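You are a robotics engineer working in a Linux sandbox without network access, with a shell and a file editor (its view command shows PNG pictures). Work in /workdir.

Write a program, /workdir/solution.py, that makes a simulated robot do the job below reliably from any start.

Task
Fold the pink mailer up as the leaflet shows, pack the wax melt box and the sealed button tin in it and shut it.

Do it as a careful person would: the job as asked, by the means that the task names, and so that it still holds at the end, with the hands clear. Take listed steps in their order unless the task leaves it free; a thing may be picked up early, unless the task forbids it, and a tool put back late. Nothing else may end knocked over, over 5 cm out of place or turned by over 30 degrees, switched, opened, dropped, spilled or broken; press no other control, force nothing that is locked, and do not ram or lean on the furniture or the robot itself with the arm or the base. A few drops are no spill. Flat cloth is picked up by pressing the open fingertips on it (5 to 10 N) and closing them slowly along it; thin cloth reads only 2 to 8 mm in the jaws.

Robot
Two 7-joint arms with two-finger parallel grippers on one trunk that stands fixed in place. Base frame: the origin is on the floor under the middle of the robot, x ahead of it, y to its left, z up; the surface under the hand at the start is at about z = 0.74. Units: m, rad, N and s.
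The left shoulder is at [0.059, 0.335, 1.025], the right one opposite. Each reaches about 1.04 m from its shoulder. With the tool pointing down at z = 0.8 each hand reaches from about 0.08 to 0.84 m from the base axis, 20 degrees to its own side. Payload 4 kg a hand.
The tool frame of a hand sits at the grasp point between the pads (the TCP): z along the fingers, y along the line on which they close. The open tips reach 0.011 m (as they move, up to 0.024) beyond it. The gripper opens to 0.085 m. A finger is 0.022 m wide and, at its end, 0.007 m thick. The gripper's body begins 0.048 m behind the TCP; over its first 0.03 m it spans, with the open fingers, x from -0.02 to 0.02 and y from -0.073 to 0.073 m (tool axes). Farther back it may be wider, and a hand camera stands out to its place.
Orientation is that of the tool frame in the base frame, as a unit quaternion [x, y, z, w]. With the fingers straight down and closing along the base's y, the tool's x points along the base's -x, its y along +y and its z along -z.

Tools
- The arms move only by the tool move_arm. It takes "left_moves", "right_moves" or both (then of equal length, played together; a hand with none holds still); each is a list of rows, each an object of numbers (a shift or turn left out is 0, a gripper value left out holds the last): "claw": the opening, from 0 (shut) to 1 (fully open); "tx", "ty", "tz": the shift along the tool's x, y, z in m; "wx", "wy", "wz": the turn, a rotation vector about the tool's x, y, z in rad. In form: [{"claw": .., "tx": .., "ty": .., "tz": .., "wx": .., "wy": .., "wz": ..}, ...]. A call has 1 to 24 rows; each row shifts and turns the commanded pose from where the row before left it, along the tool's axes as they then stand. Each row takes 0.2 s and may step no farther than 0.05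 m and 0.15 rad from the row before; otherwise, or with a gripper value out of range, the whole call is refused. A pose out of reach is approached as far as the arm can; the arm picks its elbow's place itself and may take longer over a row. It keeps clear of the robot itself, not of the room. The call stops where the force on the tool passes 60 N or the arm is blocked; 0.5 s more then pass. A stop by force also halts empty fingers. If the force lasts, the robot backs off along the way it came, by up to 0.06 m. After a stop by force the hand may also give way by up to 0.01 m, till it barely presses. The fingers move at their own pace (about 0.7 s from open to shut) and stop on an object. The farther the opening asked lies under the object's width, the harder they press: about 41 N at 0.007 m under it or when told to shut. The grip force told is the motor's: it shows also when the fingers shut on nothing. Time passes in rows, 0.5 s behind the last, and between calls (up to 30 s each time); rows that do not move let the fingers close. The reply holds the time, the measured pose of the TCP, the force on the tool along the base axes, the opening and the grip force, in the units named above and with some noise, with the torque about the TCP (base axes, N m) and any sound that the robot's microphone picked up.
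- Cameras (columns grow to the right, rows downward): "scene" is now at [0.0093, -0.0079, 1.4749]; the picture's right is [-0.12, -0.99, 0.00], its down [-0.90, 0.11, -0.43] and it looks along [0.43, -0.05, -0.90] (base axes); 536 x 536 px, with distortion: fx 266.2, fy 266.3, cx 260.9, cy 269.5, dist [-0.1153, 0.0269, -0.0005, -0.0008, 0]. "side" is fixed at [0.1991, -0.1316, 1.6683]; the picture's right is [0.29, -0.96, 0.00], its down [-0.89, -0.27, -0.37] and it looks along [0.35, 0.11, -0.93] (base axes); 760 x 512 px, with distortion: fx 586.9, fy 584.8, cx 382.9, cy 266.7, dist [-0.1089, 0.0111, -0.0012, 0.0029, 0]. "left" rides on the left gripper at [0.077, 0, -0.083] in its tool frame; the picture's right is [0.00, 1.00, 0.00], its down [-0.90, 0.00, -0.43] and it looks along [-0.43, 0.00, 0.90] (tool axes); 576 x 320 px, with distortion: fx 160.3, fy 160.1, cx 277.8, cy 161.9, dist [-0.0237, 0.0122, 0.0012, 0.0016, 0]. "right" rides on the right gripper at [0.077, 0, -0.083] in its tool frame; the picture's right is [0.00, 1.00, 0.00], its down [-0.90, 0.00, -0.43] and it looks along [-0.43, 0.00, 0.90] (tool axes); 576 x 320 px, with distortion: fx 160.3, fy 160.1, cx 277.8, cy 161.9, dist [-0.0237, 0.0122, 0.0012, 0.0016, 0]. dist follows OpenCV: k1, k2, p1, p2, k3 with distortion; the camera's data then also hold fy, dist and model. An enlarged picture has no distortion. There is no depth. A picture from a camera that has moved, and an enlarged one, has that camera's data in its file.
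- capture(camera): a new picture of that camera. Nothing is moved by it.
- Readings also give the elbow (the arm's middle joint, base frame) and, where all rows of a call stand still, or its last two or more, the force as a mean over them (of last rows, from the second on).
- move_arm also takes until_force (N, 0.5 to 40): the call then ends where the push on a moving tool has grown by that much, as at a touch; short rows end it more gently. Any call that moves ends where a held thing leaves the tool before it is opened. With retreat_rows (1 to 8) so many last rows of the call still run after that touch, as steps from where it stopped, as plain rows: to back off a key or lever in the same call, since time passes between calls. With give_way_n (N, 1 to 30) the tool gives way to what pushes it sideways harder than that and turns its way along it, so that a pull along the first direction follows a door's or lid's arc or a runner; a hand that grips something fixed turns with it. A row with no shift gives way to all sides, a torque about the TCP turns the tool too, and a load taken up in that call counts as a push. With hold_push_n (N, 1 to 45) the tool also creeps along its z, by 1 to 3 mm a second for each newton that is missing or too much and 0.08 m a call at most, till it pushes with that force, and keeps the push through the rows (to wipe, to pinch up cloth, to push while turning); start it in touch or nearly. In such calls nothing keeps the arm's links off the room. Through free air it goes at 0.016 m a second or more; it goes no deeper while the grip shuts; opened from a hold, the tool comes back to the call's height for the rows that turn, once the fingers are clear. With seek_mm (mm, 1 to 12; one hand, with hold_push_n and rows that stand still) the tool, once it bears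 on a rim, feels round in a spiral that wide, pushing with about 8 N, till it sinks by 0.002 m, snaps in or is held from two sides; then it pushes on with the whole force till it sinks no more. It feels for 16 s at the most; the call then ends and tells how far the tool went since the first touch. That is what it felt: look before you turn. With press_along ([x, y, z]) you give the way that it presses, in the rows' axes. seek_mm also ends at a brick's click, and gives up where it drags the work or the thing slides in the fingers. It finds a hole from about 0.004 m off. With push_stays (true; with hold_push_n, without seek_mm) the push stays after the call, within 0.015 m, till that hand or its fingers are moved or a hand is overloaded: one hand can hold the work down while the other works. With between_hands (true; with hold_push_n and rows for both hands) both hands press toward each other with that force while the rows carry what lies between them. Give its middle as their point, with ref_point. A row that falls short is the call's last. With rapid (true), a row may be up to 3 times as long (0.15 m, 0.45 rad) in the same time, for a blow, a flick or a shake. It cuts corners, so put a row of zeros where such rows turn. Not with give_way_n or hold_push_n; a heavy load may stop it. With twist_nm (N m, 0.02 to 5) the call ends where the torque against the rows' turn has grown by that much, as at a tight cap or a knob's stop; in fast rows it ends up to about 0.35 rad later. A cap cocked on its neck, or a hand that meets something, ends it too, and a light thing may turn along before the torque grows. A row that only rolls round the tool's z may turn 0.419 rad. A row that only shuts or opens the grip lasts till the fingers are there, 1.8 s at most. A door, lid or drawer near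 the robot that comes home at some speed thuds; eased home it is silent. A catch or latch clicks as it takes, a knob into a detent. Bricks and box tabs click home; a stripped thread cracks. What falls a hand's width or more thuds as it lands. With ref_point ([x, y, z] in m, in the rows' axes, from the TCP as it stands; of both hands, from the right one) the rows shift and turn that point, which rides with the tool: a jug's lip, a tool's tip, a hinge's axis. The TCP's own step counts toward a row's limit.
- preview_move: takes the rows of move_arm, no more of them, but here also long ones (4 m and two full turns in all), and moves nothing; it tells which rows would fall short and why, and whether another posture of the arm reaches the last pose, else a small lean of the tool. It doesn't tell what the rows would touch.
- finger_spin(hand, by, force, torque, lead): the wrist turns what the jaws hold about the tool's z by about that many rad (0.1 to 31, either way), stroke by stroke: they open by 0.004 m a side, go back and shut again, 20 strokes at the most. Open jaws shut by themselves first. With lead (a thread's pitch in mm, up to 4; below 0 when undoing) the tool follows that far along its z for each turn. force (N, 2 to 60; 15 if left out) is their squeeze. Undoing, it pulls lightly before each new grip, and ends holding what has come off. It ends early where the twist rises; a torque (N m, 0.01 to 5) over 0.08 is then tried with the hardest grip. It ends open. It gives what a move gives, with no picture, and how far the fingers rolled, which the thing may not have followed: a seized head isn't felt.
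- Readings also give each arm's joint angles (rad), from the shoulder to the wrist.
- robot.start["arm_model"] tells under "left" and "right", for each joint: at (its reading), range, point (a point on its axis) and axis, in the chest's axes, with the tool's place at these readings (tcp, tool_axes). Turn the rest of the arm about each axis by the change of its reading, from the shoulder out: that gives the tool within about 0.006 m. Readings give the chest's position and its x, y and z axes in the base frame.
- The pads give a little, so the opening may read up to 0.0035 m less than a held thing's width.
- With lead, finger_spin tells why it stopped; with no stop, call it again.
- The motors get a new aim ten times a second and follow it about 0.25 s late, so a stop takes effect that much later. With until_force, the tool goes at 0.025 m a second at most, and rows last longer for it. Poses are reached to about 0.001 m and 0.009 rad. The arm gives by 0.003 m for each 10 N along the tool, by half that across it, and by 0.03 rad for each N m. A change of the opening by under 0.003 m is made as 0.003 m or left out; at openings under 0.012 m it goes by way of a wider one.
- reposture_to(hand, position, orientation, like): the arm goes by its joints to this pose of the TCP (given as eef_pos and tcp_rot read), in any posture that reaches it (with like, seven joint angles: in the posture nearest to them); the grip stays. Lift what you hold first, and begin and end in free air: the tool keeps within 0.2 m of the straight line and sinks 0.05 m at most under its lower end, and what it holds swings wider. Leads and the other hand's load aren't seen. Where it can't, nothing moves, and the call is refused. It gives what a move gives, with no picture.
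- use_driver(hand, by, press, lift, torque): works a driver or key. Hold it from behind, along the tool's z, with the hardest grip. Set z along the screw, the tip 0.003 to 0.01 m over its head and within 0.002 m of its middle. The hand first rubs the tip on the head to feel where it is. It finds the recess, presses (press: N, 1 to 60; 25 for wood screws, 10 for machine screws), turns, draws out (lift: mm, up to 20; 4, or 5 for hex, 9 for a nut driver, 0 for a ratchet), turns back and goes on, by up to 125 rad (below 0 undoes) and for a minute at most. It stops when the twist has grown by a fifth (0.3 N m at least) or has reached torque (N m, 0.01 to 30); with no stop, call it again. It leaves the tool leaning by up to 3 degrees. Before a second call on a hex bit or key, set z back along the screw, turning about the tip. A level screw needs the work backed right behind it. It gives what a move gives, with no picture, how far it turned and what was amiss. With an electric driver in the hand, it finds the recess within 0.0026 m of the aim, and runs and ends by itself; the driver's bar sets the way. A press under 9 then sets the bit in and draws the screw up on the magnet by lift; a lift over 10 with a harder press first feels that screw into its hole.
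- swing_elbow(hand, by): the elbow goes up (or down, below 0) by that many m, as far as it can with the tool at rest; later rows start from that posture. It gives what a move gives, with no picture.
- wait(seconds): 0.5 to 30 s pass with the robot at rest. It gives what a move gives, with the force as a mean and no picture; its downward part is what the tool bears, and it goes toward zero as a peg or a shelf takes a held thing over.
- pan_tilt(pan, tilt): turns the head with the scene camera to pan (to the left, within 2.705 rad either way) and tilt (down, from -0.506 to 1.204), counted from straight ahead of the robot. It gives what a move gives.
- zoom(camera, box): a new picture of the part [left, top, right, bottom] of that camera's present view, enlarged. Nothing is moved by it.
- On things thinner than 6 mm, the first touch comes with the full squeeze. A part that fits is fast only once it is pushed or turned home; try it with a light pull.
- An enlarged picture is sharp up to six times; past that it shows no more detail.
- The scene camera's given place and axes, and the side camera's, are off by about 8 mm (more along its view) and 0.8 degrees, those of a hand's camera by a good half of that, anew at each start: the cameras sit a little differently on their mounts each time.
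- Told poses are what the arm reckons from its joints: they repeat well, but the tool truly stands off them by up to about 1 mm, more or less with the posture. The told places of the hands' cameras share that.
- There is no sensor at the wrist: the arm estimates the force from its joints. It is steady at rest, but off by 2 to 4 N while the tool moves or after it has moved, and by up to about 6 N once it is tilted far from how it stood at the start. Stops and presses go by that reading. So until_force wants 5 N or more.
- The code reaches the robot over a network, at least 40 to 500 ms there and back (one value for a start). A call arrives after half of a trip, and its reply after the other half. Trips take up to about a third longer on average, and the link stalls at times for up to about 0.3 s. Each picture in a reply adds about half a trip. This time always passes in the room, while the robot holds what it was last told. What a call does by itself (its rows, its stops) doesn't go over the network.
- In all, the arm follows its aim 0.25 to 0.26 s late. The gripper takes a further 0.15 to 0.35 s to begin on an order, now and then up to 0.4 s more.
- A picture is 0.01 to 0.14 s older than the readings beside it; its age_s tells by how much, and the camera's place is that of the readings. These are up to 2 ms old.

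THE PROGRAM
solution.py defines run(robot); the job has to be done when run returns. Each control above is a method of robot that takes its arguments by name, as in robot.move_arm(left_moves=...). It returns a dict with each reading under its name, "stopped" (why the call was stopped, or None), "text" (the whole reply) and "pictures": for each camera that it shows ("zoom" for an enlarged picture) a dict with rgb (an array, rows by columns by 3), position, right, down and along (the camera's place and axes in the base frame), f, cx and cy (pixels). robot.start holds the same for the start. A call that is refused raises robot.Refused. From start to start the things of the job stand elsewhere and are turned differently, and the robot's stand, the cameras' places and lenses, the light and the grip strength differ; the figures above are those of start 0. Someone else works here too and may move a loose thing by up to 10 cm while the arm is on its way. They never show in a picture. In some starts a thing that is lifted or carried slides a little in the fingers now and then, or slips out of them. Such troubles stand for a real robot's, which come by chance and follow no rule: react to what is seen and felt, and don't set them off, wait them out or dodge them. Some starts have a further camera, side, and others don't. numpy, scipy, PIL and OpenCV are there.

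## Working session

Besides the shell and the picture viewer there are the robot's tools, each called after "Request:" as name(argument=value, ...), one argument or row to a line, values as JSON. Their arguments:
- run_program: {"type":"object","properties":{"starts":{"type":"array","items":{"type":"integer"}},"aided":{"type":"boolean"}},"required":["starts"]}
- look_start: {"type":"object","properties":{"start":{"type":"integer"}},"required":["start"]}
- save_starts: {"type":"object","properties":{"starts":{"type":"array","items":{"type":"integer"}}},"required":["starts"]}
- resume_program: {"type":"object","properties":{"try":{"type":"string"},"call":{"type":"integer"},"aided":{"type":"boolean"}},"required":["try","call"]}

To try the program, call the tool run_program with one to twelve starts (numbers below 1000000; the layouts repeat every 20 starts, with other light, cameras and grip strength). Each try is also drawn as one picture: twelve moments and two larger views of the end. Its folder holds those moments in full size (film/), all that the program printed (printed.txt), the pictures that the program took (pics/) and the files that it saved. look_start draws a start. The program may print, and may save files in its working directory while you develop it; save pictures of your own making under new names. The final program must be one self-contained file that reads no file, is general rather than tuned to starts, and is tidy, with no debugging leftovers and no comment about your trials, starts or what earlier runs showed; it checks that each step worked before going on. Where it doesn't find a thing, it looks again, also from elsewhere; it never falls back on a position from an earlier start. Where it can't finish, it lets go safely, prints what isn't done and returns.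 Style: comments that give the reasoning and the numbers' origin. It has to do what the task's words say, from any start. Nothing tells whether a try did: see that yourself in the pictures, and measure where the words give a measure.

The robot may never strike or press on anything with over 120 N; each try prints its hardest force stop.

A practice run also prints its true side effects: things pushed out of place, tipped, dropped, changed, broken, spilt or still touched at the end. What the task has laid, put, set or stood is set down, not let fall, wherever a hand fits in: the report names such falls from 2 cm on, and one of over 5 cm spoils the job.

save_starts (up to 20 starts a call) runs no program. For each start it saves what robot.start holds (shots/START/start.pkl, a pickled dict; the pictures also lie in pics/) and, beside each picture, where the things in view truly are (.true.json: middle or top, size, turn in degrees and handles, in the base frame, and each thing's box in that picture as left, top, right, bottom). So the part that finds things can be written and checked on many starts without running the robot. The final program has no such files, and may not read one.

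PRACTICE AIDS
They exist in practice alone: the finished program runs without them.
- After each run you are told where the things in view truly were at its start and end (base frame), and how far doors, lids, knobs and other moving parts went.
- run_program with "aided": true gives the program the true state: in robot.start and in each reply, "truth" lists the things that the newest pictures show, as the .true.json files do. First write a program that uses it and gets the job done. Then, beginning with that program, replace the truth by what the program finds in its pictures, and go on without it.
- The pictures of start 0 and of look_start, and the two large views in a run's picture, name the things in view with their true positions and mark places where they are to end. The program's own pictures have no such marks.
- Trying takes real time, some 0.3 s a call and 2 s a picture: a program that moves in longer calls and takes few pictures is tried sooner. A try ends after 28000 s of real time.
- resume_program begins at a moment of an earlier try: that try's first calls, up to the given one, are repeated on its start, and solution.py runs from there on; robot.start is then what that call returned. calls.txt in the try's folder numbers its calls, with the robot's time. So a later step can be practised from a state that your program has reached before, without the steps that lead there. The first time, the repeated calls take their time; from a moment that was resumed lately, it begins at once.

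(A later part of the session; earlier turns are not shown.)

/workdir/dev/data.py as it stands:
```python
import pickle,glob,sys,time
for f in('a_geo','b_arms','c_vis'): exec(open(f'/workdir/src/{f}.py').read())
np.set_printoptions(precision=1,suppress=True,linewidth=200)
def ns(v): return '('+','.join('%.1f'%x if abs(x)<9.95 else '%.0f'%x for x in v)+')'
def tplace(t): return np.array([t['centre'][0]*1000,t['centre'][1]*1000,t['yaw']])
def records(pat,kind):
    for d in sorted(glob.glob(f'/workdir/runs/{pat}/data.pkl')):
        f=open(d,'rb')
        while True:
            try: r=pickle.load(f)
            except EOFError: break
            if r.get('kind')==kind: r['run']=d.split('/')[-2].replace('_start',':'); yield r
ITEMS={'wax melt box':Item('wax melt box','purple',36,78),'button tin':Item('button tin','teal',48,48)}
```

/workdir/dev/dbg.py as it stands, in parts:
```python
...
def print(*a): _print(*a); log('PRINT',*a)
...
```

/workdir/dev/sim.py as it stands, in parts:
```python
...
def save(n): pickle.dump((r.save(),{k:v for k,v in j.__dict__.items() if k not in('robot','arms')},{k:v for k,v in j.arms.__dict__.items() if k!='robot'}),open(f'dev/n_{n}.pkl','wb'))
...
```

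```bash
cd /workdir; cat dev/dbg.py; ls runs | tail -40; cat runs/049_start16/log.txt | head -40
```

```text
# ======== development wrapper
import pickle, zlib, base64, traceback
TRUST = __TRUST__
STATE = __STATE__
LAST = __LAST__
WATCH = __WATCH__
NS = __N__
TRIES = __TRIES__
def ns(v): return '('+','.join('%.1f'%x if abs(x)<9.95 else '%.0f'%x for x in v)+')'
def log(*a): open('log.txt','a').write(' '.join(map(str,a))+'\n')
def key(n): return n.replace('pink mailer ','').replace('wall top','top').replace(' wall','').replace('lid wing','wing').replace('tuck ','').replace('sealed ','')
def short(k): return k.replace('right ','R').replace('left ','L').replace('front ear','fe').replace('back ear','be')
class Proxy:
    def __init__(s,r): s.r=r; s.start=r.start; s.Refused=r.Refused; s.n=0; s.truth={}; s.fresh={}; s.t=s.t0=0; s.q={h:r.start[h+'_joint angles'] for h in('left','right')}
    def __getattr__(s,name):
        f=getattr(s.r,name)
        def call(**k):
            r=f(**k); s.n+=1; s.t=r.get('time_s',s.t)
            if name=='reposture_to' and np.abs(np.subtract(r[k['hand']+'_joint angles'],k['like'])).max()>.15: log(f'   {s.n}> reposture {k["hand"]} {s.t-s.t0:.0f}s got',ns(r[k['hand']+'_joint angles']),r['stopped'])
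            s.t0=s.t
            if name=='move_arm': pickle.dump(dict(kind='move',call=s.n,step=STEPN[0],args=k,q0=s.q,q1={h:r[h+'_joint angles'] for h in('left','right')},stop=r['stopped'],short='out of reach' in r['text'],t=s.t,F={h:r[h+'_ft_force'] for h in('left','right')},w={h:r[h+'_opening'] for h in('left','right')}),open('data.pkl','ab'))
            if 'left_joint angles' in r: s.q={h:r[h+'_joint angles'] for h in('left','right')}
            if name in('capture','zoom'):
                T={key(t['name']):t for t in r.get('truth') or []}; s.truth.update(T); s.fresh.update(T)
            elif name=='move_arm':
                x=[l for l in r['text'].split('\n') if 'out of reach' in l or l.startswith('heard')]
                if any('out of reach' in l for l in x): x+=[h[0]+ns(r[h+'_joint angles']) for h in('left','right') if h+' hand out of reach' in r['text']]
                if r['stopped']: x.append(r['stopped'][:90])
                x+=[f"{h[0]}F{ns(r[h+'_ft_force'])}" for h in('left','right') if np.linalg.norm(r[h+'_ft_force'])>42]
                if WATCH and STEP[0] and WATCH[0]<=STEPN[0]<=WATCH[-1]:
                    try: c=s.r.capture(camera='side')
                    except s.Refused: c=s.r.zoom(camera='scene',box=[150,150,380,340])
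                    s.n+=1; T={key(t['name']):t for t in c.get('truth') or []}; im=list(c['pictures'].values())[0]['rgb']
                    if im.shape[1]==760: im=im[60:400,150:650]
                    cv2.imwrite(f'w{s.n-1:03d}.jpg',im[:,:,::-1]); m=T.get('pink mailer'); F=inv(J[0].arms.frame)
                    log(f'   {s.n-1}w',*[f"{h[0]}{ns(apply(F,np.multiply(r[h+'_eef_pos'],1000)))}F{ns(F[:3,:3]@r[h+'_ft_force'])}w{r[h+'_opening']*1000:.1f} q{ns(r[h+'_joint angles'])}" for h in('left','right') if h+'_moves' in k],
                        'M'+ns([*apply(F,np.multiply(m['centre'],1000)),wrap(m['yaw']-J[0].place[2])]) if m else '',*[short(n)+'=%.0f'%t['now'] for n,t in sorted(T.items()) if 'now' in t and abs(t['now']-SEEN.get(n,0))>3 and not SEEN.update({n:t['now']})])
                if x: log(f'   {s.n}>',' | '.join(x).replace('hand out of reach, approached as far as the arm can','SHORT').replace(' at its end (1 is at the shoulder)','')[:200])
            return r
        return call
_vi=View.__init__
def vinit(s,picture,error,limbs=()): _vi(s,picture,error,limbs); s.args=(picture,error.copy(),limbs); VIEWS.append(s)
VIEWS=[]; View.__init__=vinit
def tplace(t): return np.array([t['centre'][0]*1000,t['centre'][1]*1000,t['yaw']])
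def dump(kind,**k):
    pickle.dump(dict(kind=kind,call=P.n,truth=dict(P.truth),fresh=list(P.fresh),**k),open('data.pkl','ab'))
_measure=Job.measure
def measure(s,hands=(),**ranges):
    P.fresh={}; VIEWS.clear(); before=(s.place.copy(),dict(s.folds)); err=None; out=False
    try: out=_measure(s,hands,**ranges)
    except Failed as e: err=e
    if P.truth:
        if ranges and TRUST:
            try: P.capture(camera='side')
            except P.Refused: pass
        dump('measure',views=[v.args for v in VIEWS],before=before,ranges=ranges,holder=s.holder,step=STEP[0])
        t=tplace(P.truth['pink mailer']); d=s.place-t; d[2]=wrap(d[2]); bad=('pink mailer' in P.fresh) and (np.abs(d)>(4,4,2.5)).any()
        o=[f"{short(k)}={s.folds[k]:.0f}/{P.truth[k]['now']:.0f}"+'?'*(k not in P.fresh) for k in ranges if k in P.truth]
        o+=[f"[{short(k)} {v['now']:.0f}]" for k,v in sorted(P.fresh.items()) if 'now' in v and k not in ranges and abs(v['now']-s.folds.get(k,0))>9]
        if 'lid' in P.fresh and 'lid' not in ranges and 'lid' in s.folds: o.append(f"lid{P.truth['lid']['now']:.0f}")
        log(f'  {P.n} M{ns(s.place)} err{ns(d)}'+'!'*int(bad),*o,'MOVED'*int(out),err or '')
        if TRUST:
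            if bad or err: s.set_place(s.place-d); err=None
            for k in ranges:
                if k in P.fresh and abs(s.folds[k]-P.truth[k]['now'])>5: s.folds[k]=P.truth[k]['now']
    else: log(f'  {P.n} M{ns(s.place)}',*[f"{short(k)}={s.folds[k]:.0f}" for k in ranges],'MOVED'*int(out),err or '')
    if err: raise err
    return out
Job.measure=measure
_find=Item.find
def find(s,view,centre,reach,floor=0):
    f=_find(s,view,centre,reach,floor)
    if s.name in P.truth:
        t=tplace(P.truth[s.name]); dump('item',view=view.args,name=s.name,args=(centre,reach,floor))
        log(f'  {P.n} {s.name[:3]} true{ns(t)} z{P.truth[s.name]["centre"][2]*1000-TABLE:.0f}',None if f is None else 'err'+ns([*(f-t)[:2],wrap((f-t)[2],-90,180)*(not s.is_round)]))
    else: log(f'  {P.n} {s.name[:3]}',None if f is None else ns(f))
    return f
Item.find=find
for _n in('park','drag','slide','withdraw','push_aside','look_closer','nudge'):
    def _w(s,*a,_f=getattr(Job,_n),_n=_n):
        log(f'  {P.n} {_n}',ns(a[0][-1]) if _n=='drag' else ns(a[0]) if _n=='slide' else ''); return _f(s,*a)
    setattr(Job,_n,_w)
STEP=['']; STEPN=[0]; SEEN={}; J=[0]
def pack_state(j,i):
    d={k:v for k,v in j.__dict__.items() if k not in('robot','arms','wax','tin','room','whole_scene')}
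    w={k:v for k,v in j.whole_scene.__dict__.items() if k in('origin','axes','focal','centre','lens')}
    return base64.b64encode(zlib.compress(pickle.dumps((i,P.n,d,{k:v for k,v in j.arms.__dict__.items() if k in('frame','command','claw')},j.wax.__dict__,j.tin.__dict__,{**j.room.__dict__,'distance':j.room.distance.round().astype('i2')},w)))).decode()
_print=print
def print(*a): _print(*a); log('PRINT',*a)
def run(robot):
    global P
    P=Proxy(robot); j=J[0]=Job(P); first=0
    if STATE:
        first,P.n,d,a,w,t,room,v=pickle.loads(zlib.decompress(base64.b64decode(STATE[min(STATE,key=lambda t:abs(t-robot.start['time_s']))]))); j.__dict__.update(d); j.arms.__dict__.update(a); j.wax.place=w['place']; j.tin.place=t['place']
        j.room=Room.__new__(Room); j.room.__dict__.update(room); j.whole_scene=View.__new__(View); j.whole_scene.__dict__.update(v,error=j.errors['scene'],red=np.zeros((536,536)))
    for i,(title,step) in list(enumerate(j.steps()))[first:LAST if NS is None else first+NS]:
        STEP[0]=title; STEPN[0]=i; log(f'{i} {title} @{P.n} {P.t:.0f}s')
        if i: open(f'state_{i}.txt','w').write(pack_state(j,i))
        try:
            if TRIES: step(); continue
            if not j.attempt(title,step): print('Not done:',title); return
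        except Exception: log(traceback.format_exc()); raise
        if i==0: log('  bench',ns(j.bench),'front',j.room.front,'right',j.room.right,*[ns(e) for e in j.errors.values()]); P.truth and log('  err',ns(j.place-tplace(P.truth['pink mailer'])))
    open(f'state_{i+1}.txt','w').write(pack_state(j,i+1)); log(f'end @{P.n} {P.t:.0f}s'); print('done')
047_start0
047_start1
047_start10
047_start11
047_start12
047_start13
047_start14
047_start16
047_start17
047_start3
047_start4
047_start5
048_start0
048_start16
048_start17
048_start22
048_start26
048_start27
048_start29
048_start33
048_start35
048_start36
048_start38
048_start39
049_start0
049_start12
049_start16
049_start19
049_start21
049_start23
049_start24
049_start26
049_start29
049_start33
049_start35
049_start37
050_start16
051_start16
052_start16
053_start16
0 find the mailer and the items @0 0s
  23 wax true(455,369,107) z8 err(1.7,-1.3,0.2)
  23 but true(501,-154,51) z8 err(-1.1,0.8,0.0)
  bench (455,0.0,-90) front 220 right -220 (-1.4,-3.7,0.2,0.4,0.1,0.7) (1.2,-1.4,0.5,-0.0,0.0,-0.3) (-3.8,4.3,-7.7,0.0,0.3,0.1)
  err (-0.1,0.6,-0.3)
1 lay the blank out @23 56s
  24 wax true(455,369,107) z8 err(1.3,-1.2,-0.2)
  24 but true(501,-154,51) z8 err(-0.8,0.7,0.0)
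  25 M(390,68,-102) err(0.0,0.6,-0.3)  
  25 park 
  27 but true(501,-154,51) z8 err(-0.5,-0.1,0.0)
  29 but true(549,-174,50) z8 err(-5.6,2.2,-0.0)
PRINT lay the blank out: the button tin has been moved
  29 withdraw 
  36 wax true(455,369,107) z8 err(2.2,-1.1,1.4)
  36 but true(558,-177,50) z8 err(-1.1,0.5,0.0)
  37 M(390,68,-102) err(0.0,0.6,-0.3)  
  37 park 
  39 but true(558,-177,50) z8 err(-0.3,-0.2,0.0)
  41 but true(558,-177,50) z8 err(-0.5,-0.5,-0.0)
  51 wax true(455,369,107) z8 err(1.8,-1.1,0.7)
  51 but true(621,-179,33) z8 err(-1.5,0.1,0.0)
  51 drag (385,-16,-90)
  53 M(390,68,-102) err(0.0,0.6,-0.3)  
  58 M(385,2.6,-92) err(0.2,0.6,0.1) MOVED 
  58 drag (385,-16,-90)
  60 M(385,2.6,-92) err(0.1,0.6,0.0)  
  65 M(385,2.6,-92) err(0.3,0.6,0.1) MOVED 
  65 drag (385,-16,-90)
  67 M(385,2.6,-92) err(0.1,0.6,0.1)  
  72 M(385,-0.6,-92) err(-0.3,0.4,-0.5) MOVED 
  72 drag (385,-16,-90)
  74 M(385,-0.6,-92) err(-0.2,0.4,-0.6)  
  79 M(385,-12,-90) err(0.3,1.0,-0.2)  
2 fold the front wall @79 122s
  86 M(385,-13,-90) err(-0.4,0.4,-0.4) front=1/0  
  102 M(384,-12,-90) err(-0.2,0.9,-0.2) front=68/74  
3 fold the back wall @102 164s
  108 M(384,-12,-90) err(0.3,1.0,-0.3)  
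  130 M(456,1.8,-90) err(-0.5,0.8,-0.3) back=85/82 [Lbe -14] [Rbe -14]  
```

```bash
cd /workdir; cat dev/h_back.txt; cat dev/f.py; cat dev/ed.py; cat dev/summ.py; cat dev/h_nudge.py
```

```text
import textwrap
def _t(tag):
    try: c=P.r.capture(camera='side')
    except P.Refused: c=P.r.zoom(camera='scene',box=[150,150,380,340])
    T={key(t['name']):t for t in c.get('truth') or []}; a=J[0].arms
    log('   T',tag,*[short(n)+'=%.1f'%T[n]['now'] for n in('back','front','left back ear','right back ear','lid') if n in T],'F',ns(a.force(RIGHT)),'w%.1f'%a.opening(RIGHT),'z%.0f'%(a.measured(RIGHT)[2,3]-TABLE))
_src=open('solution.py').read(); _src=_src[_src.index('    def back_wall(self'):_src.index('    def inspect_side(')]
exec(textwrap.dedent(_src).replace('def back_wall','def _bw').replace('(8, 14, 20)','@D').replace('if self.arms.force(RIGHT)[2] > 27','if _t(depth) or self.arms.force(RIGHT)[2] > 45').replace('self.arms.wait(10)','[(self.arms.wait(w),_t("held")) for w in @W]'))
def _b(s):
    _bw(s); _t('after')
    for i in range(2): s.arms.wait(20); _t('+20')
Job.back_wall=_b
exec(open('/workdir/dev/data.py').read())
pat,step,a,b=sys.argv[1],int(sys.argv[2]),int(sys.argv[3]),int(sys.argv[4]); hands=sys.argv[5] if len(sys.argv)>5 else 'lr'
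R={}
for r in records(pat,'move'):
    if r['step']==step: R.setdefault(r['run'],[]).append(r)
for k,v in R.items():
    print(k,' '.join(''.join(h[0]+'(%.0f,%.0f,%.0f)'%(-r['F'][h][1],r['F'][h][0],r['F'][h][2]) for h in('left','right') if h[0] in hands) for r in v[a:b]))
def edit(f,*pairs):
    f='/workdir/'+f; s=open(f).read()
    for p in pairs:
        if len(p)==2:
            assert p[0] in s,p[0]
            s=s.replace(*p)
        else:
            a=s.index(p[0]); b=s.index(p[1],a); s=s[:a]+p[2]+s[b:]
    open(f,'w').write(s)
import pickle,json,glob
import numpy as np, cv2
ims=[]
for s in range(20):
    st=pickle.load(open(f'shots/{s}/start.pkl','rb'))
    th={}
    for f in glob.glob(f'shots/{s}/pics/*.true.json'):
        for t in json.load(open(f))['things']: th[t['name']]=t
    m=th['pink mailer']
    print(s,list(st['pictures']),'M',m['centre'],m['size'],m['yaw'],'in',th['pink mailer inside']['size'])
    for n in ['wax melt box','sealed button tin']:
        t=th.get(n); print('     ',n,t and (t['centre'],t['size'],t['yaw']))
    print('      ',[n for n in th if not n.startswith('pink mailer') and n not in ('wax melt box','sealed button tin')], st['left_eef_pos'],st['right_eef_pos'],st['head pan, tilt'],st['chest position'])
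    ims.append(st['pictures']['scene']['rgb'][60:360,60:476])
for k in range(2):
    M=np.vstack([np.hstack(ims[k*10+r*4:k*10+r*4+4]+[np.zeros_like(ims[0])]*0) for r in range(2)])
rows=[np.hstack(ims[r*4:r*4+4]) for r in range(5)]
cv2.imwrite('dev/m_scene.png',np.vstack(rows)[:,:,::-1])

def _t(tag):
    try: c=P.r.capture(camera='side')
    except P.Refused: c=P.r.zoom(camera='scene',box=[150,150,380,340])
    T={key(t['name']):t for t in c.get('truth') or []}; a=J[0].arms
    log('   T',tag,*[short(n)+'=%.1f'%T[n]['now'] for n in('back','front','left back ear','right back ear','lid') if n in T],'F',ns(a.force(LEFT)),'M',ns(tplace(T['pink mailer'])) if 'pink mailer' in T else '')
def _sw(s,side):
    s.begin(side)
    def at(x,y,z=36): return tips([x,y,z],down(180,75))
    s.move(side,[at(190,95,72),at(70,95)],0); _t('start')
    for y,z,hold in((61,36,0),(61,36,10),(57,36,0),(53,36,0),(53,36,10),(55,55,0),(49,55,0),(49,55,30)):
        s.move(side,at(70,85,z)); s.move(side,at(70,y,z),step=10,dwell=3); _t(f'in {y} {z}')
        if hold: s.arms.wait(hold)
        s.move(side,at(70,85,z)); _t(f'  out hold {hold}')
        s.arms.wait(10); _t('  +10s')
Job.side_wall=_sw
```

```bash
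cd /workdir; for d in runs/047_* runs/048_* runs/049_*; do echo -n "$(basename $d): "; grep -o 'back=[0-9]*/[0-9]*' $d/log.txt | tr '\n' ' '; echo; done; cat runs/051_start16/log.txt runs/052_start16/log.txt; python3 - <<'E'
import sys
sys.argv=['x']
exec(open('/workdir/dev/data.py').read())
R={}
for pat in ('048_*','049_*'):
  for r in records(pat,'move'):
    if r['step']==3: R.setdefault(r['run'],[]).append(r)
for k,v in R.items():
    print(k,' '.join('%.0f'%r['F']['right'][2] for r in v[-14:-4]))
E
```

```text
047_start0: back=87/86 back=80/79 back=80/80 back=88/88 back=90/88 
047_start1: back=87/86 back=81/80 back=81/81 back=88/88 back=89/88 
047_start10: back=87/86 back=82/82 back=81/80 back=88/88 back=89/88 
047_start11: back=85/84 back=80/79 back=81/80 back=89/88 back=90/88 
047_start12: back=87/87 back=82/81 back=80/81 back=88/88 back=90/88 
047_start13: back=85/84 back=81/79 back=80/79 back=88/88 back=90/88 
047_start14: back=86/85 back=81/80 back=81/80 back=89/88 back=90/88 
047_start16: back=85/83 back=78/77 back=78/77 back=90/88 back=91/88 
047_start17: back=87/87 back=83/82 back=81/81 back=88/88 back=89/88 
047_start3: back=90/88 back=78/76 back=79/79 back=89/88 back=90/88 
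047_start4: back=91/90 back=81/81 back=82/82 back=88/88 back=89/88 
047_start5: back=85/84 back=79/78 back=79/78 back=89/88 back=90/88 
048_start0: back=86/85 back=80/79 back=82/81 back=88/88 back=89/88 
048_start16: back=85/83 back=78/77 back=79/77 back=90/88 back=92/88 
048_start17: back=89/88 back=82/81 back=82/82 back=88/88 back=90/88 
048_start22: back=91/91 back=82/82 back=81/81 back=89/90 back=89/90 
048_start26: back=85/83 back=78/76 back=79/78 back=89/88 back=91/88 
048_start27: back=88/86 back=78/77 back=78/77 back=90/88 back=91/88 
048_start29: back=92/91 back=82/81 back=83/82 back=88/88 back=88/88 
048_start33: back=88/87 back=83/82 back=80/80 back=88/88 back=89/88 
048_start35: back=87/86 back=81/81 back=82/82 back=88/88 back=90/88 
048_start36: back=89/88 back=81/81 back=81/81 back=88/88 back=90/88 
048_start38: back=91/90 back=80/79 back=80/79 back=88/88 back=90/88 
048_start39: back=88/88 back=81/81 back=80/80 back=90/90 back=90/90 
049_start0: back=86/85 back=80/79 back=81/80 back=88/88 back=90/88 
049_start12: back=88/87 back=82/81 back=80/80 back=88/88 back=90/88 
049_start16: back=85/82 back=77/76 back=78/76 back=82/80 back=82/80 back=82/80 back=81/80 
049_start19: back=88/88 back=82/82 back=81/80 back=89/89 back=89/89 
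049_start21: back=90/89 back=83/83 back=82/82 back=87/88 back=89/88 
049_start23: back=89/88 back=83/82 back=80/80 back=88/88 back=90/88 
049_start24: back=86/85 back=81/80 back=81/80 back=88/88 back=90/88 
049_start26: back=86/84 back=80/78 back=79/78 back=89/88 back=90/89 
049_start29: back=87/86 back=78/76 back=78/77 back=89/88 back=92/90 back=92/90 back=92/90 
049_start33: back=89/89 back=82/81 back=83/82 back=88/88 back=89/88 
049_start35: back=89/88 back=82/81 back=83/83 back=89/89 back=89/89 
049_start37: back=84/83 back=79/78 back=79/78 back=89/88 back=89/88 back=89/88 back=91/88 
6 lock the left wall @166 0s
   T start back=77.0 front=89.4 Lbe=84.2 Rbe=86.3 lid=-22.4 F (-1.0,-1.8,-1.0) M (458,1.0,-90)
   T in 61 36 back=92.6 front=90.0 Lbe=84.2 Rbe=86.3 lid=-22.4 F (-0.9,1.4,-1.2) M (456,2.0,-90)
   T   out hold 0 back=85.0 front=89.4 Lbe=84.2 Rbe=86.3 lid=-22.4 F (-1.5,-1.0,-0.7) M (458,1.0,-90)
   T   +10s back=79.1 front=89.3 Lbe=84.2 Rbe=86.3 lid=-22.5 F (-1.9,-1.4,-0.7) M (458,1.0,-90)
   T in 61 36 back=92.6 front=90.0 Lbe=84.2 Rbe=86.3 lid=-22.5 F (-3.5,0.7,-1.5) M (456,1.0,-90)
   T   out hold 10 back=85.0 front=89.4 Lbe=84.2 Rbe=86.3 lid=-22.5 F (-1.4,-0.8,-0.2) M (458,1.0,-90)
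   T   +10s back=79.0 front=89.5 Lbe=84.2 Rbe=86.3 lid=-22.6 F (-0.7,-0.6,-0.6) M (458,1.0,-90)
   T in 57 36 back=92.6 front=90.2 Lbe=84.2 Rbe=86.3 lid=-22.6 F (-2.4,2.4,-0.6) M (454,2.0,-89)
   T   out hold 0 back=85.0 front=89.4 Lbe=84.2 Rbe=86.3 lid=-22.7 F (-0.1,-1.0,-0.5) M (458,1.0,-90)
   T   +10s back=79.4 front=89.3 Lbe=84.2 Rbe=86.3 lid=-22.7 F (-0.2,-1.2,-0.8) M (458,1.0,-90)
   T in 53 36 back=92.6 front=90.9 Lbe=84.2 Rbe=86.3 lid=-22.7 F (-2.9,3.6,0.7) M (452,3.0,-89)
   T   out hold 0 back=85.1 front=89.4 Lbe=84.2 Rbe=86.3 lid=-22.7 F (0.1,-0.7,0.2) M (458,1.0,-90)
   T   +10s back=79.6 front=89.4 Lbe=84.2 Rbe=86.3 lid=-22.7 F (0.1,-0.3,0.1) M (458,1.0,-90)
   T in 53 36 back=92.6 front=91.1 Lbe=84.2 Rbe=86.3 lid=-22.7 F (-3.3,1.6,-0.1) M (453,3.0,-89)
   T   out hold 10 back=85.2 front=89.3 Lbe=84.2 Rbe=86.3 lid=-22.8 F (-2.0,-2.1,-1.0) M (458,1.0,-90)
   T   +10s back=80.2 front=89.4 Lbe=84.2 Rbe=86.3 lid=-22.8 F (-1.9,-2.1,-1.2) M (458,1.0,-90)
   T in 55 55 back=92.6 front=90.7 Lbe=84.2 Rbe=86.3 lid=-22.7 F (-1.4,2.3,1.0) M (454,2.0,-89)
   T   out hold 0 back=85.1 front=89.3 Lbe=84.2 Rbe=86.3 lid=-22.7 F (0.5,0.6,0.1) M (458,1.0,-90)
   T   +10s back=80.4 front=89.3 Lbe=84.2 Rbe=86.3 lid=-22.7 F (-0.4,-1.5,-0.5) M (458,1.0,-90)
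   T in 49 55 back=92.6 front=91.2 Lbe=84.2 Rbe=86.3 lid=-22.7 F (-3.8,5.1,0.9) M (451,3.0,-88)
   T   out hold 0 back=85.1 front=89.2 Lbe=84.2 Rbe=86.3 lid=-22.7 F (-1.2,-2.0,-0.3) M (458,1.0,-90)
   T   +10s back=80.3 front=89.3 Lbe=84.2 Rbe=86.3 lid=-22.8 F (-1.1,-1.3,-0.6) M (458,1.0,-90)
   T in 49 55 back=92.6 front=91.7 Lbe=84.2 Rbe=86.3 lid=-22.8 F (-1.7,4.2,2.2) M (451,3.0,-88)
   T   out hold 30 back=85.1 front=89.2 Lbe=84.2 Rbe=86.3 lid=-22.8 F (-1.2,-2.1,-0.2) M (458,1.0,-90)
   T   +10s back=83.0 front=89.2 Lbe=84.2 Rbe=86.3 lid=-22.8 F (-1.4,-2.4,-1.6) M (458,1.0,-90)
end @204 493s
PRINT done
3 fold the back wall @102 0s
  108 M(384,-12,-90) err(0.3,0.9,-0.3)  
   T 8 back=144.1 front=65.1 Rbe=-13.9 lid=-37.7 F (5.7,-6.2,29) w5.0 z93
   T 14 back=147.4 front=65.1 Rbe=-22.6 lid=-39.6 F (4.8,-7.3,33) w5.3 z89
   T 20 back=150.3 front=65.1 Rbe=-30.7 lid=-41.1 F (4.7,-8.1,38) w5.9 z85
   T held back=161.2 front=65.1 Rbe=-74.3 lid=-60.2 F (4.3,-6.5,20) w3.3 z76
  132 M(454,0.9,-91) err(0.4,0.9,-0.6) back=89/89 [Lbe -42] [Rbe -42] lid-30  
   T after back=89.1 front=89.5 Lbe=-41.5 Rbe=-41.5 lid=-29.6 F (0.9,-0.8,3.1) w0.0 z93
   T +20 back=87.7 front=89.6 Lbe=-41.5 Rbe=-41.5 F (0.8,-1.2,2.2) w0.0 z93
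   T +20 back=87.3 front=89.5 Lbe=-41.5 Rbe=-41.5 F (1.0,-1.4,2.3) w0.0 z93
end @134 274s
PRINT done
048:0 1 1 3 2 12 20 26 30 4 2
048:16 5 4 4 3 11 16 24 29 8 6
048:17 -1 -1 -1 8 15 22 26 30 -2 -2
048:22 -2 -2 -2 7 14 21 26 31 -2 -2
048:26 2 2 2 2 7 14 22 28 5 4
048:27 -1 0 1 2 2 13 20 27 6 2
048:29 2 1 2 6 13 20 26 32 1 2
048:33 -1 -0 -0 3 9 17 22 26 -4 -1
048:35 -3 -2 -2 5 13 20 24 28 -2 -2
048:36 -3 -3 -3 5 9 15 20 25 -6 -6
048:38 -2 -1 -1 -1 7 15 23 28 3 -0
048:39 0 0 0 5 11 20 25 29 0 -0
049:0 4 4 2 2 10 16 24 28 3 1
049:12 -1 0 0 8 14 21 26 27 1 1
049:16 1 4 2 4 4 15 20 28 10 6
049:19 -2 -2 -3 6 13 19 22 28 0 -1
049:21 -3 -2 -2 8 15 19 26 29 -2 -3
049:23 1 1 1 9 17 24 26 30 1 0
049:24 3 3 3 3 9 17 25 30 4 4
049:26 4 3 3 2 11 17 25 29 3 3
049:29 1 0 1 2 2 11 19 27 5 3
049:33 -1 1 0 6 12 20 25 30 -2 -1
049:35 -2 -2 -2 6 13 20 24 28 -2 -2
049:37 2 3 3 3 8 14 24 28 5 3
```

```bash
cd /workdir; for d in runs/048_* runs/049_*; do echo -n "$(basename $d): "; grep -m1 'back=' $d/log.txt | cut -c30-; done; cat runs/049_start24/log.txt | tail -22; tail -32 runs/049_start37/log.txt
```

```text
048_start0: 1.7,-0.1) back=86/85 lid-27  
048_start16: ,-0.2,-0.2) back=85/83 [Lbe -21] [Rbe -21]  
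048_start17: 0.1,-0.2) back=89/88 lid-28  
048_start22: .6,-0.1) back=91/91 [Lbe -42] [Rbe -42] lid-29  
048_start26: -1.1,0.1) back=85/83  
048_start27: ,-1.3,-0.4) back=88/86 [Lbe -20] [Rbe -20] lid-23  
048_start29: -1.1,0.1) back=92/91 lid-27  
048_start33: 0.7,0.3) back=88/87 lid-27  
048_start35: .5,0.2) back=87/86 lid-28  
048_start36: ,1.5,0.2) back=89/88 lid-28  
048_start38: 0.3,-0.7) back=91/90 lid-27  
048_start39: -1.0,0.2) back=88/88 lid-28  
049_start0: 1.6,0.1) back=86/85 lid-26  
049_start12: 0.3,-0.6) back=88/87 lid-27  
049_start16: ,0.8,-0.3) back=85/82 [Lbe -14] [Rbe -14]  
049_start19: 1.2,-0.1) back=88/88 [Lbe -40] [Rbe -40] lid-29  
049_start21: 1.2,-0.6) back=90/89 [Lbe -41] [Rbe -41] lid-29  
049_start23: 0.2,-0.3) back=89/88 lid-28  
049_start24: .1,0.1) back=86/85  
049_start26: -0.3,-0.2) back=86/84  
049_start29: ,-1.0,-0.3) back=87/86 [Lbe -19] [Rbe -19] lid-22  
049_start33: ,0.1,0.4) back=89/89 lid-28  
049_start35: .1,0.1) back=89/88 [Lbe -40] [Rbe -40] lid-29  
049_start37: -0.6,-0.3) back=84/83  
  238 but true(749,-236,-143) z8 err(1.4,0.8,0.0)
  240 but true(749,-236,-143) z8 err(1.0,1.2,-0.0)
  251 M(459,5.2,-90) err(1.1,0.2,-0.1) lid-27  
  252 but true(459,-14,-121) z11 err(1.0,1.3,0.0)
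10 crease the flap @253 496s
  257 M(458,3.5,-89) err(-0.0,-1.5,0.9) lid-27  
  262 slide (455,0.0,-90)
  266 M(458,2.6,-90) err(1.6,0.6,0.0) lid=-26/-27?  
  SABOTAGE flap 1
PRINT crease the flap: sabotage
  268 withdraw 
  281 M(457,1.1,-89) err(0.7,-0.9,1.1) [flap -0] lid-26  
  285 slide (455,0.0,-90)
  289 M(455,2.3,-91) err(1.6,0.3,-0.7) lid=-25/-26?  
11 fold the wings @295 580s
  305 M(454,2.5,-90) err(1.2,1.5,-0.2) lid=-26/-26? Rwing=93/1?  
  324 M(455,-0.3,-90) err(1.8,-1.3,0.1) lid=-26/-26? Lwing=100/1?  
12 shut the lid @324 652s
   340> stopped in row 3 (left hand): the held thing left the tool; the commanded pose is now the 
  349 M(454,1.5,-91) err(1.6,-0.5,0.2) lid=87/-26? flap=83/-0? [Lwing 127]  
end @352 727s
PRINT done
  317 wax true(523,290,66) z8 err(1.2,-1.8,0.1)
  328 M(457,4.8,-89) err(0.1,-1.2,-0.3) lid-27  
  329 wax true(459,27,1.0) z11 err(1.4,-1.8,0.2)
  329 push_aside 
  337 M(457,9.6,-89) err(-0.1,-1.4,0.5) lid-27  
  338 wax true(459,50,1.0) z11 err(1.7,-0.8,-0.2)
9 pack the button tin @339 645s
  342 but true(599,-218,-177) z8 err(-0.8,1.1,-0.0)
  343 M(458,10,-90) err(0.7,-0.6,0.3)  
  345 but true(599,-218,-177) z8 err(0.9,-1.7,-0.0)
  347 but true(599,-218,-177) z8 err(1.2,-1.6,-0.0)
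  358 M(458,10,-90) err(0.7,-0.7,0.4) lid-27  
  359 but true(456,-8.0,-159) z11 err(1.7,-1.1,0.0)
10 crease the flap @360 672s
  364 M(457,9.5,-89) err(0.1,-1.5,1.0) lid-27  
  369 slide (455,0.0,-90)
  373 M(458,2.3,-89) err(0.6,-0.7,0.5) lid=-28/-27?  
11 fold the wings @379 709s
  389 M(458,1.8,-90) err(1.2,-1.2,0.3) lid=-25/-27? Rwing=95/1?  
  408 M(459,2.7,-90) err(1.2,-0.3,0.3) lid=-25/-27? Lwing=94/1?  
12 shut the lid @408 783s
  SABOTAGE
  432 M(459,2.2,-90) err(0.6,-0.8,0.3) lid=48/-27? flap=46/-0?  
PRINT shut the lid: the lid has not stayed shut
  435 withdraw 
  441 M(459,2.2,-90) err(0.6,-0.8,0.3) lid=48/-27? flap=46/-0?  
  451 M(458,2.2,-90) err(0.0,-0.8,0.1) lid=48/48  
  461 M(459,1.5,-90) err(0.6,-1.5,-0.0) lid=-6/48?  
   469> stopped in row 3 (left hand): the held thing left the tool; the commanded pose is now the 
  478 M(458,1.7,-90) err(1.4,-1.3,0.0) lid=90/48? flap=83/-0?  
end @481 965s
PRINT done
```

```bash
cd /workdir; ls runs/049_start24; for d in runs/047_* runs/048_* runs/049_*; do echo -n "$(basename $d): "; grep -E 'wax true.* z1[0-9]' $d/log.txt | tail -1 | cut -c7-40 | tr '\n' ' '; grep -B1 -E 'wax true.* z1[0-9]' $d/log.txt | grep ' M(' | tail -1 | cut -c7-25 | tr '\n' ' ';  grep -oE '[LR]wing=[0-9]*' $d/log.txt | tr '\n' ' '; grep 'flap=' $d/log.txt | tail -1 | grep -oE 'lid=.*'; done
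```

```text
calls.txt
data.pkl
film
film.png
log.txt
pics
printed.txt
solution.py
state_1.txt
state_10.txt
state_11.txt
state_12.txt
state_13.txt
state_2.txt
state_3.txt
state_4.txt
state_5.txt
state_6.txt
state_7.txt
state_8.txt
state_9.txt
047_start0: wax true(456,48,-179) z11 err(0.8, M(455,7.2,-90) err( Rwing=95 Lwing=98 lid=90/-28? flap=81/-0?  
047_start1: wax true(452,49,180) z11 err(0.9,- M(452,7.2,-90) err( Rwing=95 Lwing=96 lid=88/-29? flap=82/-0?  
047_start10: wax true(457,49,0.0) z11 err(1.6,0 M(457,6.4,-91) err( Rwing=94 Lwing=100 lid=89/-29? flap=81/-0? [Lwing 90]  
047_start11: wax true(461,47,-1.0) z11 err(1.8, M(460,6.1,-91) err( Rwing=94 Lwing=96 lid=89/-27? flap=83/-0?  
047_start12: wax true(452,47,-1.0) z11 err(2.4, M(453,6.8,-92) err( Rwing=94 Lwing=100 lid=90/-29? flap=81/0? [Lwing 91]  
047_start13: wax true(433,7.0,180) z11 err(2.1, M(434,-33,-91) err( Rwing=93 Lwing=95 lid=90/-28? flap=81/0?  
047_start14: wax true(463,46,-1.0) z11 err(1.8, M(461,5.9,-91) err( Rwing=100 Lwing=100 lid=89/-26? flap=83/-0? [Lwing 91]  
047_start16: wax true(451,43,0.0) z11 err(1.4,0 M(452,7.4,-90) err( 047_start17: wax true(461,39,0.0) z11 err(1.6,- M(459,3.6,-90) err( Rwing=100 Lwing=95 lid=88/-30? flap=82/-0? MOVED 
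047_start3: wax true(452,49,-1.0) z11 err(1.4, M(452,5.6,-91) err( Rwing=95 Lwing=95 lid=90/-27? flap=83/-0?  
047_start4: wax true(461,42,-3.0) z11 err(2.5, M(460,4.4,-92) err( Rwing=100 Lwing=100 lid=90/-29? flap=84/-0? [Rwing 91]  
047_start5: wax true(456,49,180) z11 err(0.8,0 M(455,7.5,-91) err( Rwing=100 Lwing=97 lid=90/-26? flap=83/0?  
048_start0: wax true(458,47,-180) z11 err(1.1, M(458,6.3,-90) err( Rwing=96 Lwing=96 lid=-6/49? flap=47/-0?  
048_start16: wax true(454,50,0.0) z11 err(1.2,- M(455,13,-91) err(0 Rwing=94 Lwing=93 lid=-9/48? flap=80/-0?  
048_start17: wax true(459,47,0.0) z11 err(2.1,- M(459,5.1,-90) err( Rwing=97 Lwing=94 lid=-8/48? flap=48/-0?  
048_start22: wax true(457,46,2.0) z11 err(1.3,- M(457,6.0,-89) err( Rwing=94 Lwing=94 lid=90/-31? flap=84/-0?  
048_start26: wax true(456,48,180) z11 err(0.5,- M(454,6.6,-90) err( Rwing=99 Lwing=95 lid=90/-26? flap=83/0?  
048_start27: wax true(455,40,0.0) z11 err(2.8,- Rwing=96 Lwing=96 lid=90/-25? flap=83/0?  
048_start29: wax true(456,48,1.0) z11 err(1.6,0 M(458,7.7,-90) err( 048_start33: wax true(412,19,-178) z11 err(2.0, lid=-32/-32? flap=16/58?  
048_start35: wax true(462,46,-179) z11 err(2.8, M(463,5.7,-89) err( Rwing=100 Lwing=100 lid=-7/48? flap=45/-0?  
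048_start36: wax true(452,44,1.0) z11 err(-1.0, M(453,11,-89) err(- Rwing=98 Lwing=95 lid=-5/48? flap=42/-0?  
048_start38: wax true(452,50,-180) z11 err(0.5, M(451,7.6,-90) err( Rwing=100 Lwing=97 lid=-10/48? flap=48/-0? [Rwing 91]  
048_start39: wax true(457,51,1.0) z11 err(2.6,- Rwing=94 Lwing=99 lid=90/-30? flap=82/-0?  
049_start0: wax true(457,48,-180) z11 err(0.9, M(456,7.4,-90) err( Rwing=96 Lwing=99 lid=90/48? flap=84/-0?  
049_start12: wax true(463,38,-2.0) z11 err(2.5, M(460,4.3,-93) err( Rwing=100 Lwing=99 lid=90/-25? flap=81/56? [Rwing 90]  
049_start16: 049_start19: wax true(453,48,-180) z11 err(1.1, M(454,6.3,-90) err( Rwing=93 Lwing=93 lid=90/-26? flap=84/55?  
049_start21: wax true(454,46,178) z11 err(2.6,- M(452,4.8,-92) err( Rwing=96 Lwing=84 lid=88/-28? flap=84/0?  
049_start23: wax true(460,43,-1.0) z11 err(1.3, M(456,6.7,-91) err( Rwing=4 Rwing=94 Lwing=100 lid=90/2? flap=81/44?  
049_start24: wax true(461,48,1.0) z11 err(1.1,- M(459,4.1,-90) err( Rwing=93 Lwing=100 lid=87/-26? flap=83/-0? [Lwing 127]  
049_start26: wax true(458,50,-179) z11 err(-1.7 M(460,7.2,-90) err( Rwing=3 Rwing=95 Lwing=94 lid=90/2? flap=84/43?  
049_start29: 049_start33: wax true(456,10,-179) z11 err(-0.9 M(458,-32,-90) err( Rwing=4 Rwing=94 Lwing=98 lid=90/2? flap=84/44?  
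049_start35: wax true(468,48,-180) z11 err(2.0, M(467,6.5,-90) err( Rwing=100 Lwing=95 lid=87/48? flap=82/-0?  
049_start37: wax true(459,50,1.0) z11 err(1.7,- M(457,9.6,-89) err( Rwing=95 Lwing=94 lid=90/48? flap=83/-0?  
```

```bash
cd /workdir; cat dev/data.py; python3 - <<'E'
import sys
sys.argv=['x']
exec(open('/workdir/dev/data.py').read())
for pat in ('049_*24','049_*35','049_*21'):
  rs=[r for r in records(pat,'measure')]
  r=rs[-1]
  print(pat,r['call'],r['fresh'])
  for k in r['fresh']:
    t=r['truth'][k]; print('   ',k,t['centre'],t.get('size'),t.get('yaw'),t.get('now'))
E
tail -45 runs/049_start24/calls.txt | cut -c1-200
```

```text
import pickle,glob,sys,time
for f in('a_geo','b_arms','c_vis'): exec(open(f'/workdir/src/{f}.py').read())
np.set_printoptions(precision=1,suppress=True,linewidth=200)
def ns(v): return '('+','.join('%.1f'%x if abs(x)<9.95 else '%.0f'%x for x in v)+')'
def tplace(t): return np.array([t['centre'][0]*1000,t['centre'][1]*1000,t['yaw']])
def records(pat,kind):
    for d in sorted(glob.glob(f'/workdir/runs/{pat}/data.pkl')):
        f=open(d,'rb')
        while True:
            try: r=pickle.load(f)
            except EOFError: break
            if r.get('kind')==kind: r['run']=d.split('/')[-2].replace('_start',':'); yield r
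ITEMS={'wax melt box':Item('wax melt box','purple',36,78),'button tin':Item('button tin','teal',48,48)}
049_*24 349 ['pink mailer', 'wax melt box', 'inside', 'button tin', 'left top', 'right top', 'left back ear', 'right back ear', 'left outer', 'left inner', 'right outer', 'right wing', 'left wing', 'right inner', 'left front ear', 'right front ear']
    pink mailer [0.452, 0.002, 0.742] [0.186, 0.105, 0.003] -91.0 None
    wax melt box [0.456, 0.044, 0.752] [0.078, 0.036, 0.017] 2.0 None
308 613.2 s move_arm
309 617.1 s move_arm
310 618.7 s move_arm
311 620.1 s move_arm
312 621.2 s move_arm
313 622.7 s move_arm
314 624.5 s move_arm
315 633.7 s reposture_to
316 635.5 s reposture_to
317 641.1 s move_arm
318 644.3 s move_arm
319 646.6 s move_arm
320 647.9 s move_arm
321 649.5 s move_arm
322 651.9 s move_arm
323 652.0 s zoom
324 652.3 s capture
325 655.2 s move_arm
326 657.5 s reposture_to
327 662.4 s move_arm
328 664.0 s move_arm
329 665.6 s move_arm
330 666.8 s move_arm
331 668.4 s move_arm
332 671.0 s move_arm
333 680.1 s reposture_to
334 681.8 s reposture_to
335 686.6 s move_arm
336 692.0 s move_arm
337 695.4 s move_arm
338 696.5 s move_arm
339 699.4 s move_arm
340 700.5 s move_arm
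341 701.7 s move_arm
342 705.3 s wait
343 707.9 s move_arm
344 711.6 s reposture_to
345 714.8 s reposture_to
346 717.5 s move_arm
347 717.6 s zoom
348 717.8 s capture
349 718.1 s capture
350 721.4 s move_arm
351 724.2 s reposture_to
352 726.9 s reposture_toTraceback (most recent call last):
  File "<stdin>", line 9, in <module>
KeyError: 'centre'
```

```bash
cd /workdir; python3 - <<'E'
import sys
sys.argv=['x']
exec(open('/workdir/dev/data.py').read())
for pat in ('049_*24','049_*35','049_*21'):
  rs=[r for r in records(pat,'measure')]
  r=rs[-1]
  print(pat,r['call'])
  for k in r['fresh']:
    t=r['truth'][k]
    if 'wing' in k or 'wax' in k or 'tin' in k or 'mailer' in k or k in('lid','flap'): print('   ',k,{a:b for a,b in t.items() if a not in('name','box')})
E
ls runs/049_start24/pics | tail -8; python3 -c "
from PIL import Image
import glob
f=sorted(glob.glob('/workdir/runs/049_start24/pics/*.png'))[-3:]
print(f)
ims=[Image.open(x) for x in f]
a=Image.open('/workdir/runs/049_start24/film.png').crop((640,620,1280,980))
W=Image.new('RGB',(1280,700))
W.paste(a,(0,0)); W.paste(ims[0].resize((400,360)),(660,0)); W.paste(ims[1],(0,370)); W.paste(ims[2],(600,370)); W.save('/workdir/dev/v.png')"
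```

```text
049_*24 349
    pink mailer {'centre': [0.452, 0.002, 0.742], 'size': [0.186, 0.105, 0.003], 'yaw': -91.0, 'tilt': 0, 'foot_top_z': [0.74, 0.743]}
    wax melt box {'centre': [0.456, 0.044, 0.752], 'size': [0.078, 0.036, 0.017], 'yaw': 2.0, 'tilt': 0, 'foot_top_z': [0.743, 0.76]}
    button tin {'centre': [0.453, -0.017, 0.752], 'size': [0.048, 0.048, 0.017], 'yaw': -122.0, 'tilt': 0, 'foot_top_z': [0.743, 0.76]}
    right wing {'centre': [0.452, -0.08, 0.782], 'handles': [[0.442, -0.08, 0.758]], 'moves': 'turns', 'axis': [1.0, -0.01, 0.01], 'pivot': [0.453, -0.08, 0.806], 'now': 90.2, 'shut_open': [90.0, 0.0]}
    left wing {'centre': [0.453, 0.07, 0.787], 'handles': [[0.444, 0.055, 0.767]], 'moves': 'turns', 'axis': [-1.0, 0.01, -0.01], 'pivot': [0.455, 0.084, 0.806], 'now': 127.0, 'shut_open': [90.0, 0.0]}
049_*35 370
    pink mailer {'centre': [0.453, 0.002, 0.742], 'size': [0.186, 0.105, 0.003], 'yaw': -91.0, 'tilt': 0, 'foot_top_z': [0.74, 0.743]}
    wax melt box {'centre': [0.455, 0.043, 0.752], 'size': [0.078, 0.036, 0.017], 'yaw': -180.0, 'tilt': 0, 'foot_top_z': [0.743, 0.76]}
    button tin {'centre': [0.455, -0.016, 0.752], 'size': [0.048, 0.048, 0.017], 'yaw': 81.0, 'tilt': 0, 'foot_top_z': [0.743, 0.76]}
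    left wing {'centre': [0.455, 0.083, 0.78], 'handles': [[0.447, 0.082, 0.756]], 'moves': 'turns', 'axis': [-1.0, 0.01, -0.04], 'pivot': [0.456, 0.084, 0.804], 'now': 92.2, 'shut_open': [90.0, 0.0]}
    right wing {'centre': [0.454, -0.079, 0.78], 'handles': [[0.445, -0.077, 0.756]], 'moves': 'turns', 'axis': [1.0, -0.01, 0.04], 'pivot': [0.454, -0.08, 0.804], 'now': 94.2, 'shut_open': [90.0, 0.0]}
049_*21 369
    pink mailer {'centre': [0.454, 0.003, 0.742], 'size': [0.186, 0.105, 0.003], 'yaw': -90.0, 'tilt': 0, 'foot_top_z': [0.74, 0.743]}
    wax melt box {'centre': [0.457, 0.049, 0.752], 'size': [0.078, 0.036, 0.017], 'yaw': 178.0, 'tilt': 0, 'foot_top_z': [0.743, 0.76]}
    button tin {'centre': [0.461, -0.003, 0.751], 'size': [0.048, 0.048, 0.017], 'yaw': -26.0, 'tilt': 0, 'foot_top_z': [0.743, 0.76]}
    left wing {'centre': [0.456, 0.085, 0.78], 'handles': [[0.447, 0.086, 0.756]], 'moves': 'turns', 'axis': [-1.0, 0.01, -0.04], 'pivot': [0.456, 0.085, 0.804], 'now': 88.9, 'shut_open': [90.0, 0.0]}
    right wing {'centre': [0.455, -0.078, 0.78], 'handles': [[0.446, -0.077, 0.756]], 'moves': 'turns', 'axis': [1.0, -0.01, 0.04], 'pivot': [0.455, -0.079, 0.804], 'now': 92.0, 'shut_open': [90.0, 0.0]}
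368_left.json
368_left.png
393_zoom.json
393_zoom.png
394_right.json
394_right.png
395_left.json
395_left.png
['/workdir/runs/049_start24/pics/393_zoom.png', '/workdir/runs/049_start24/pics/394_right.png', '/workdir/runs/049_start24/pics/395_left.png']
```

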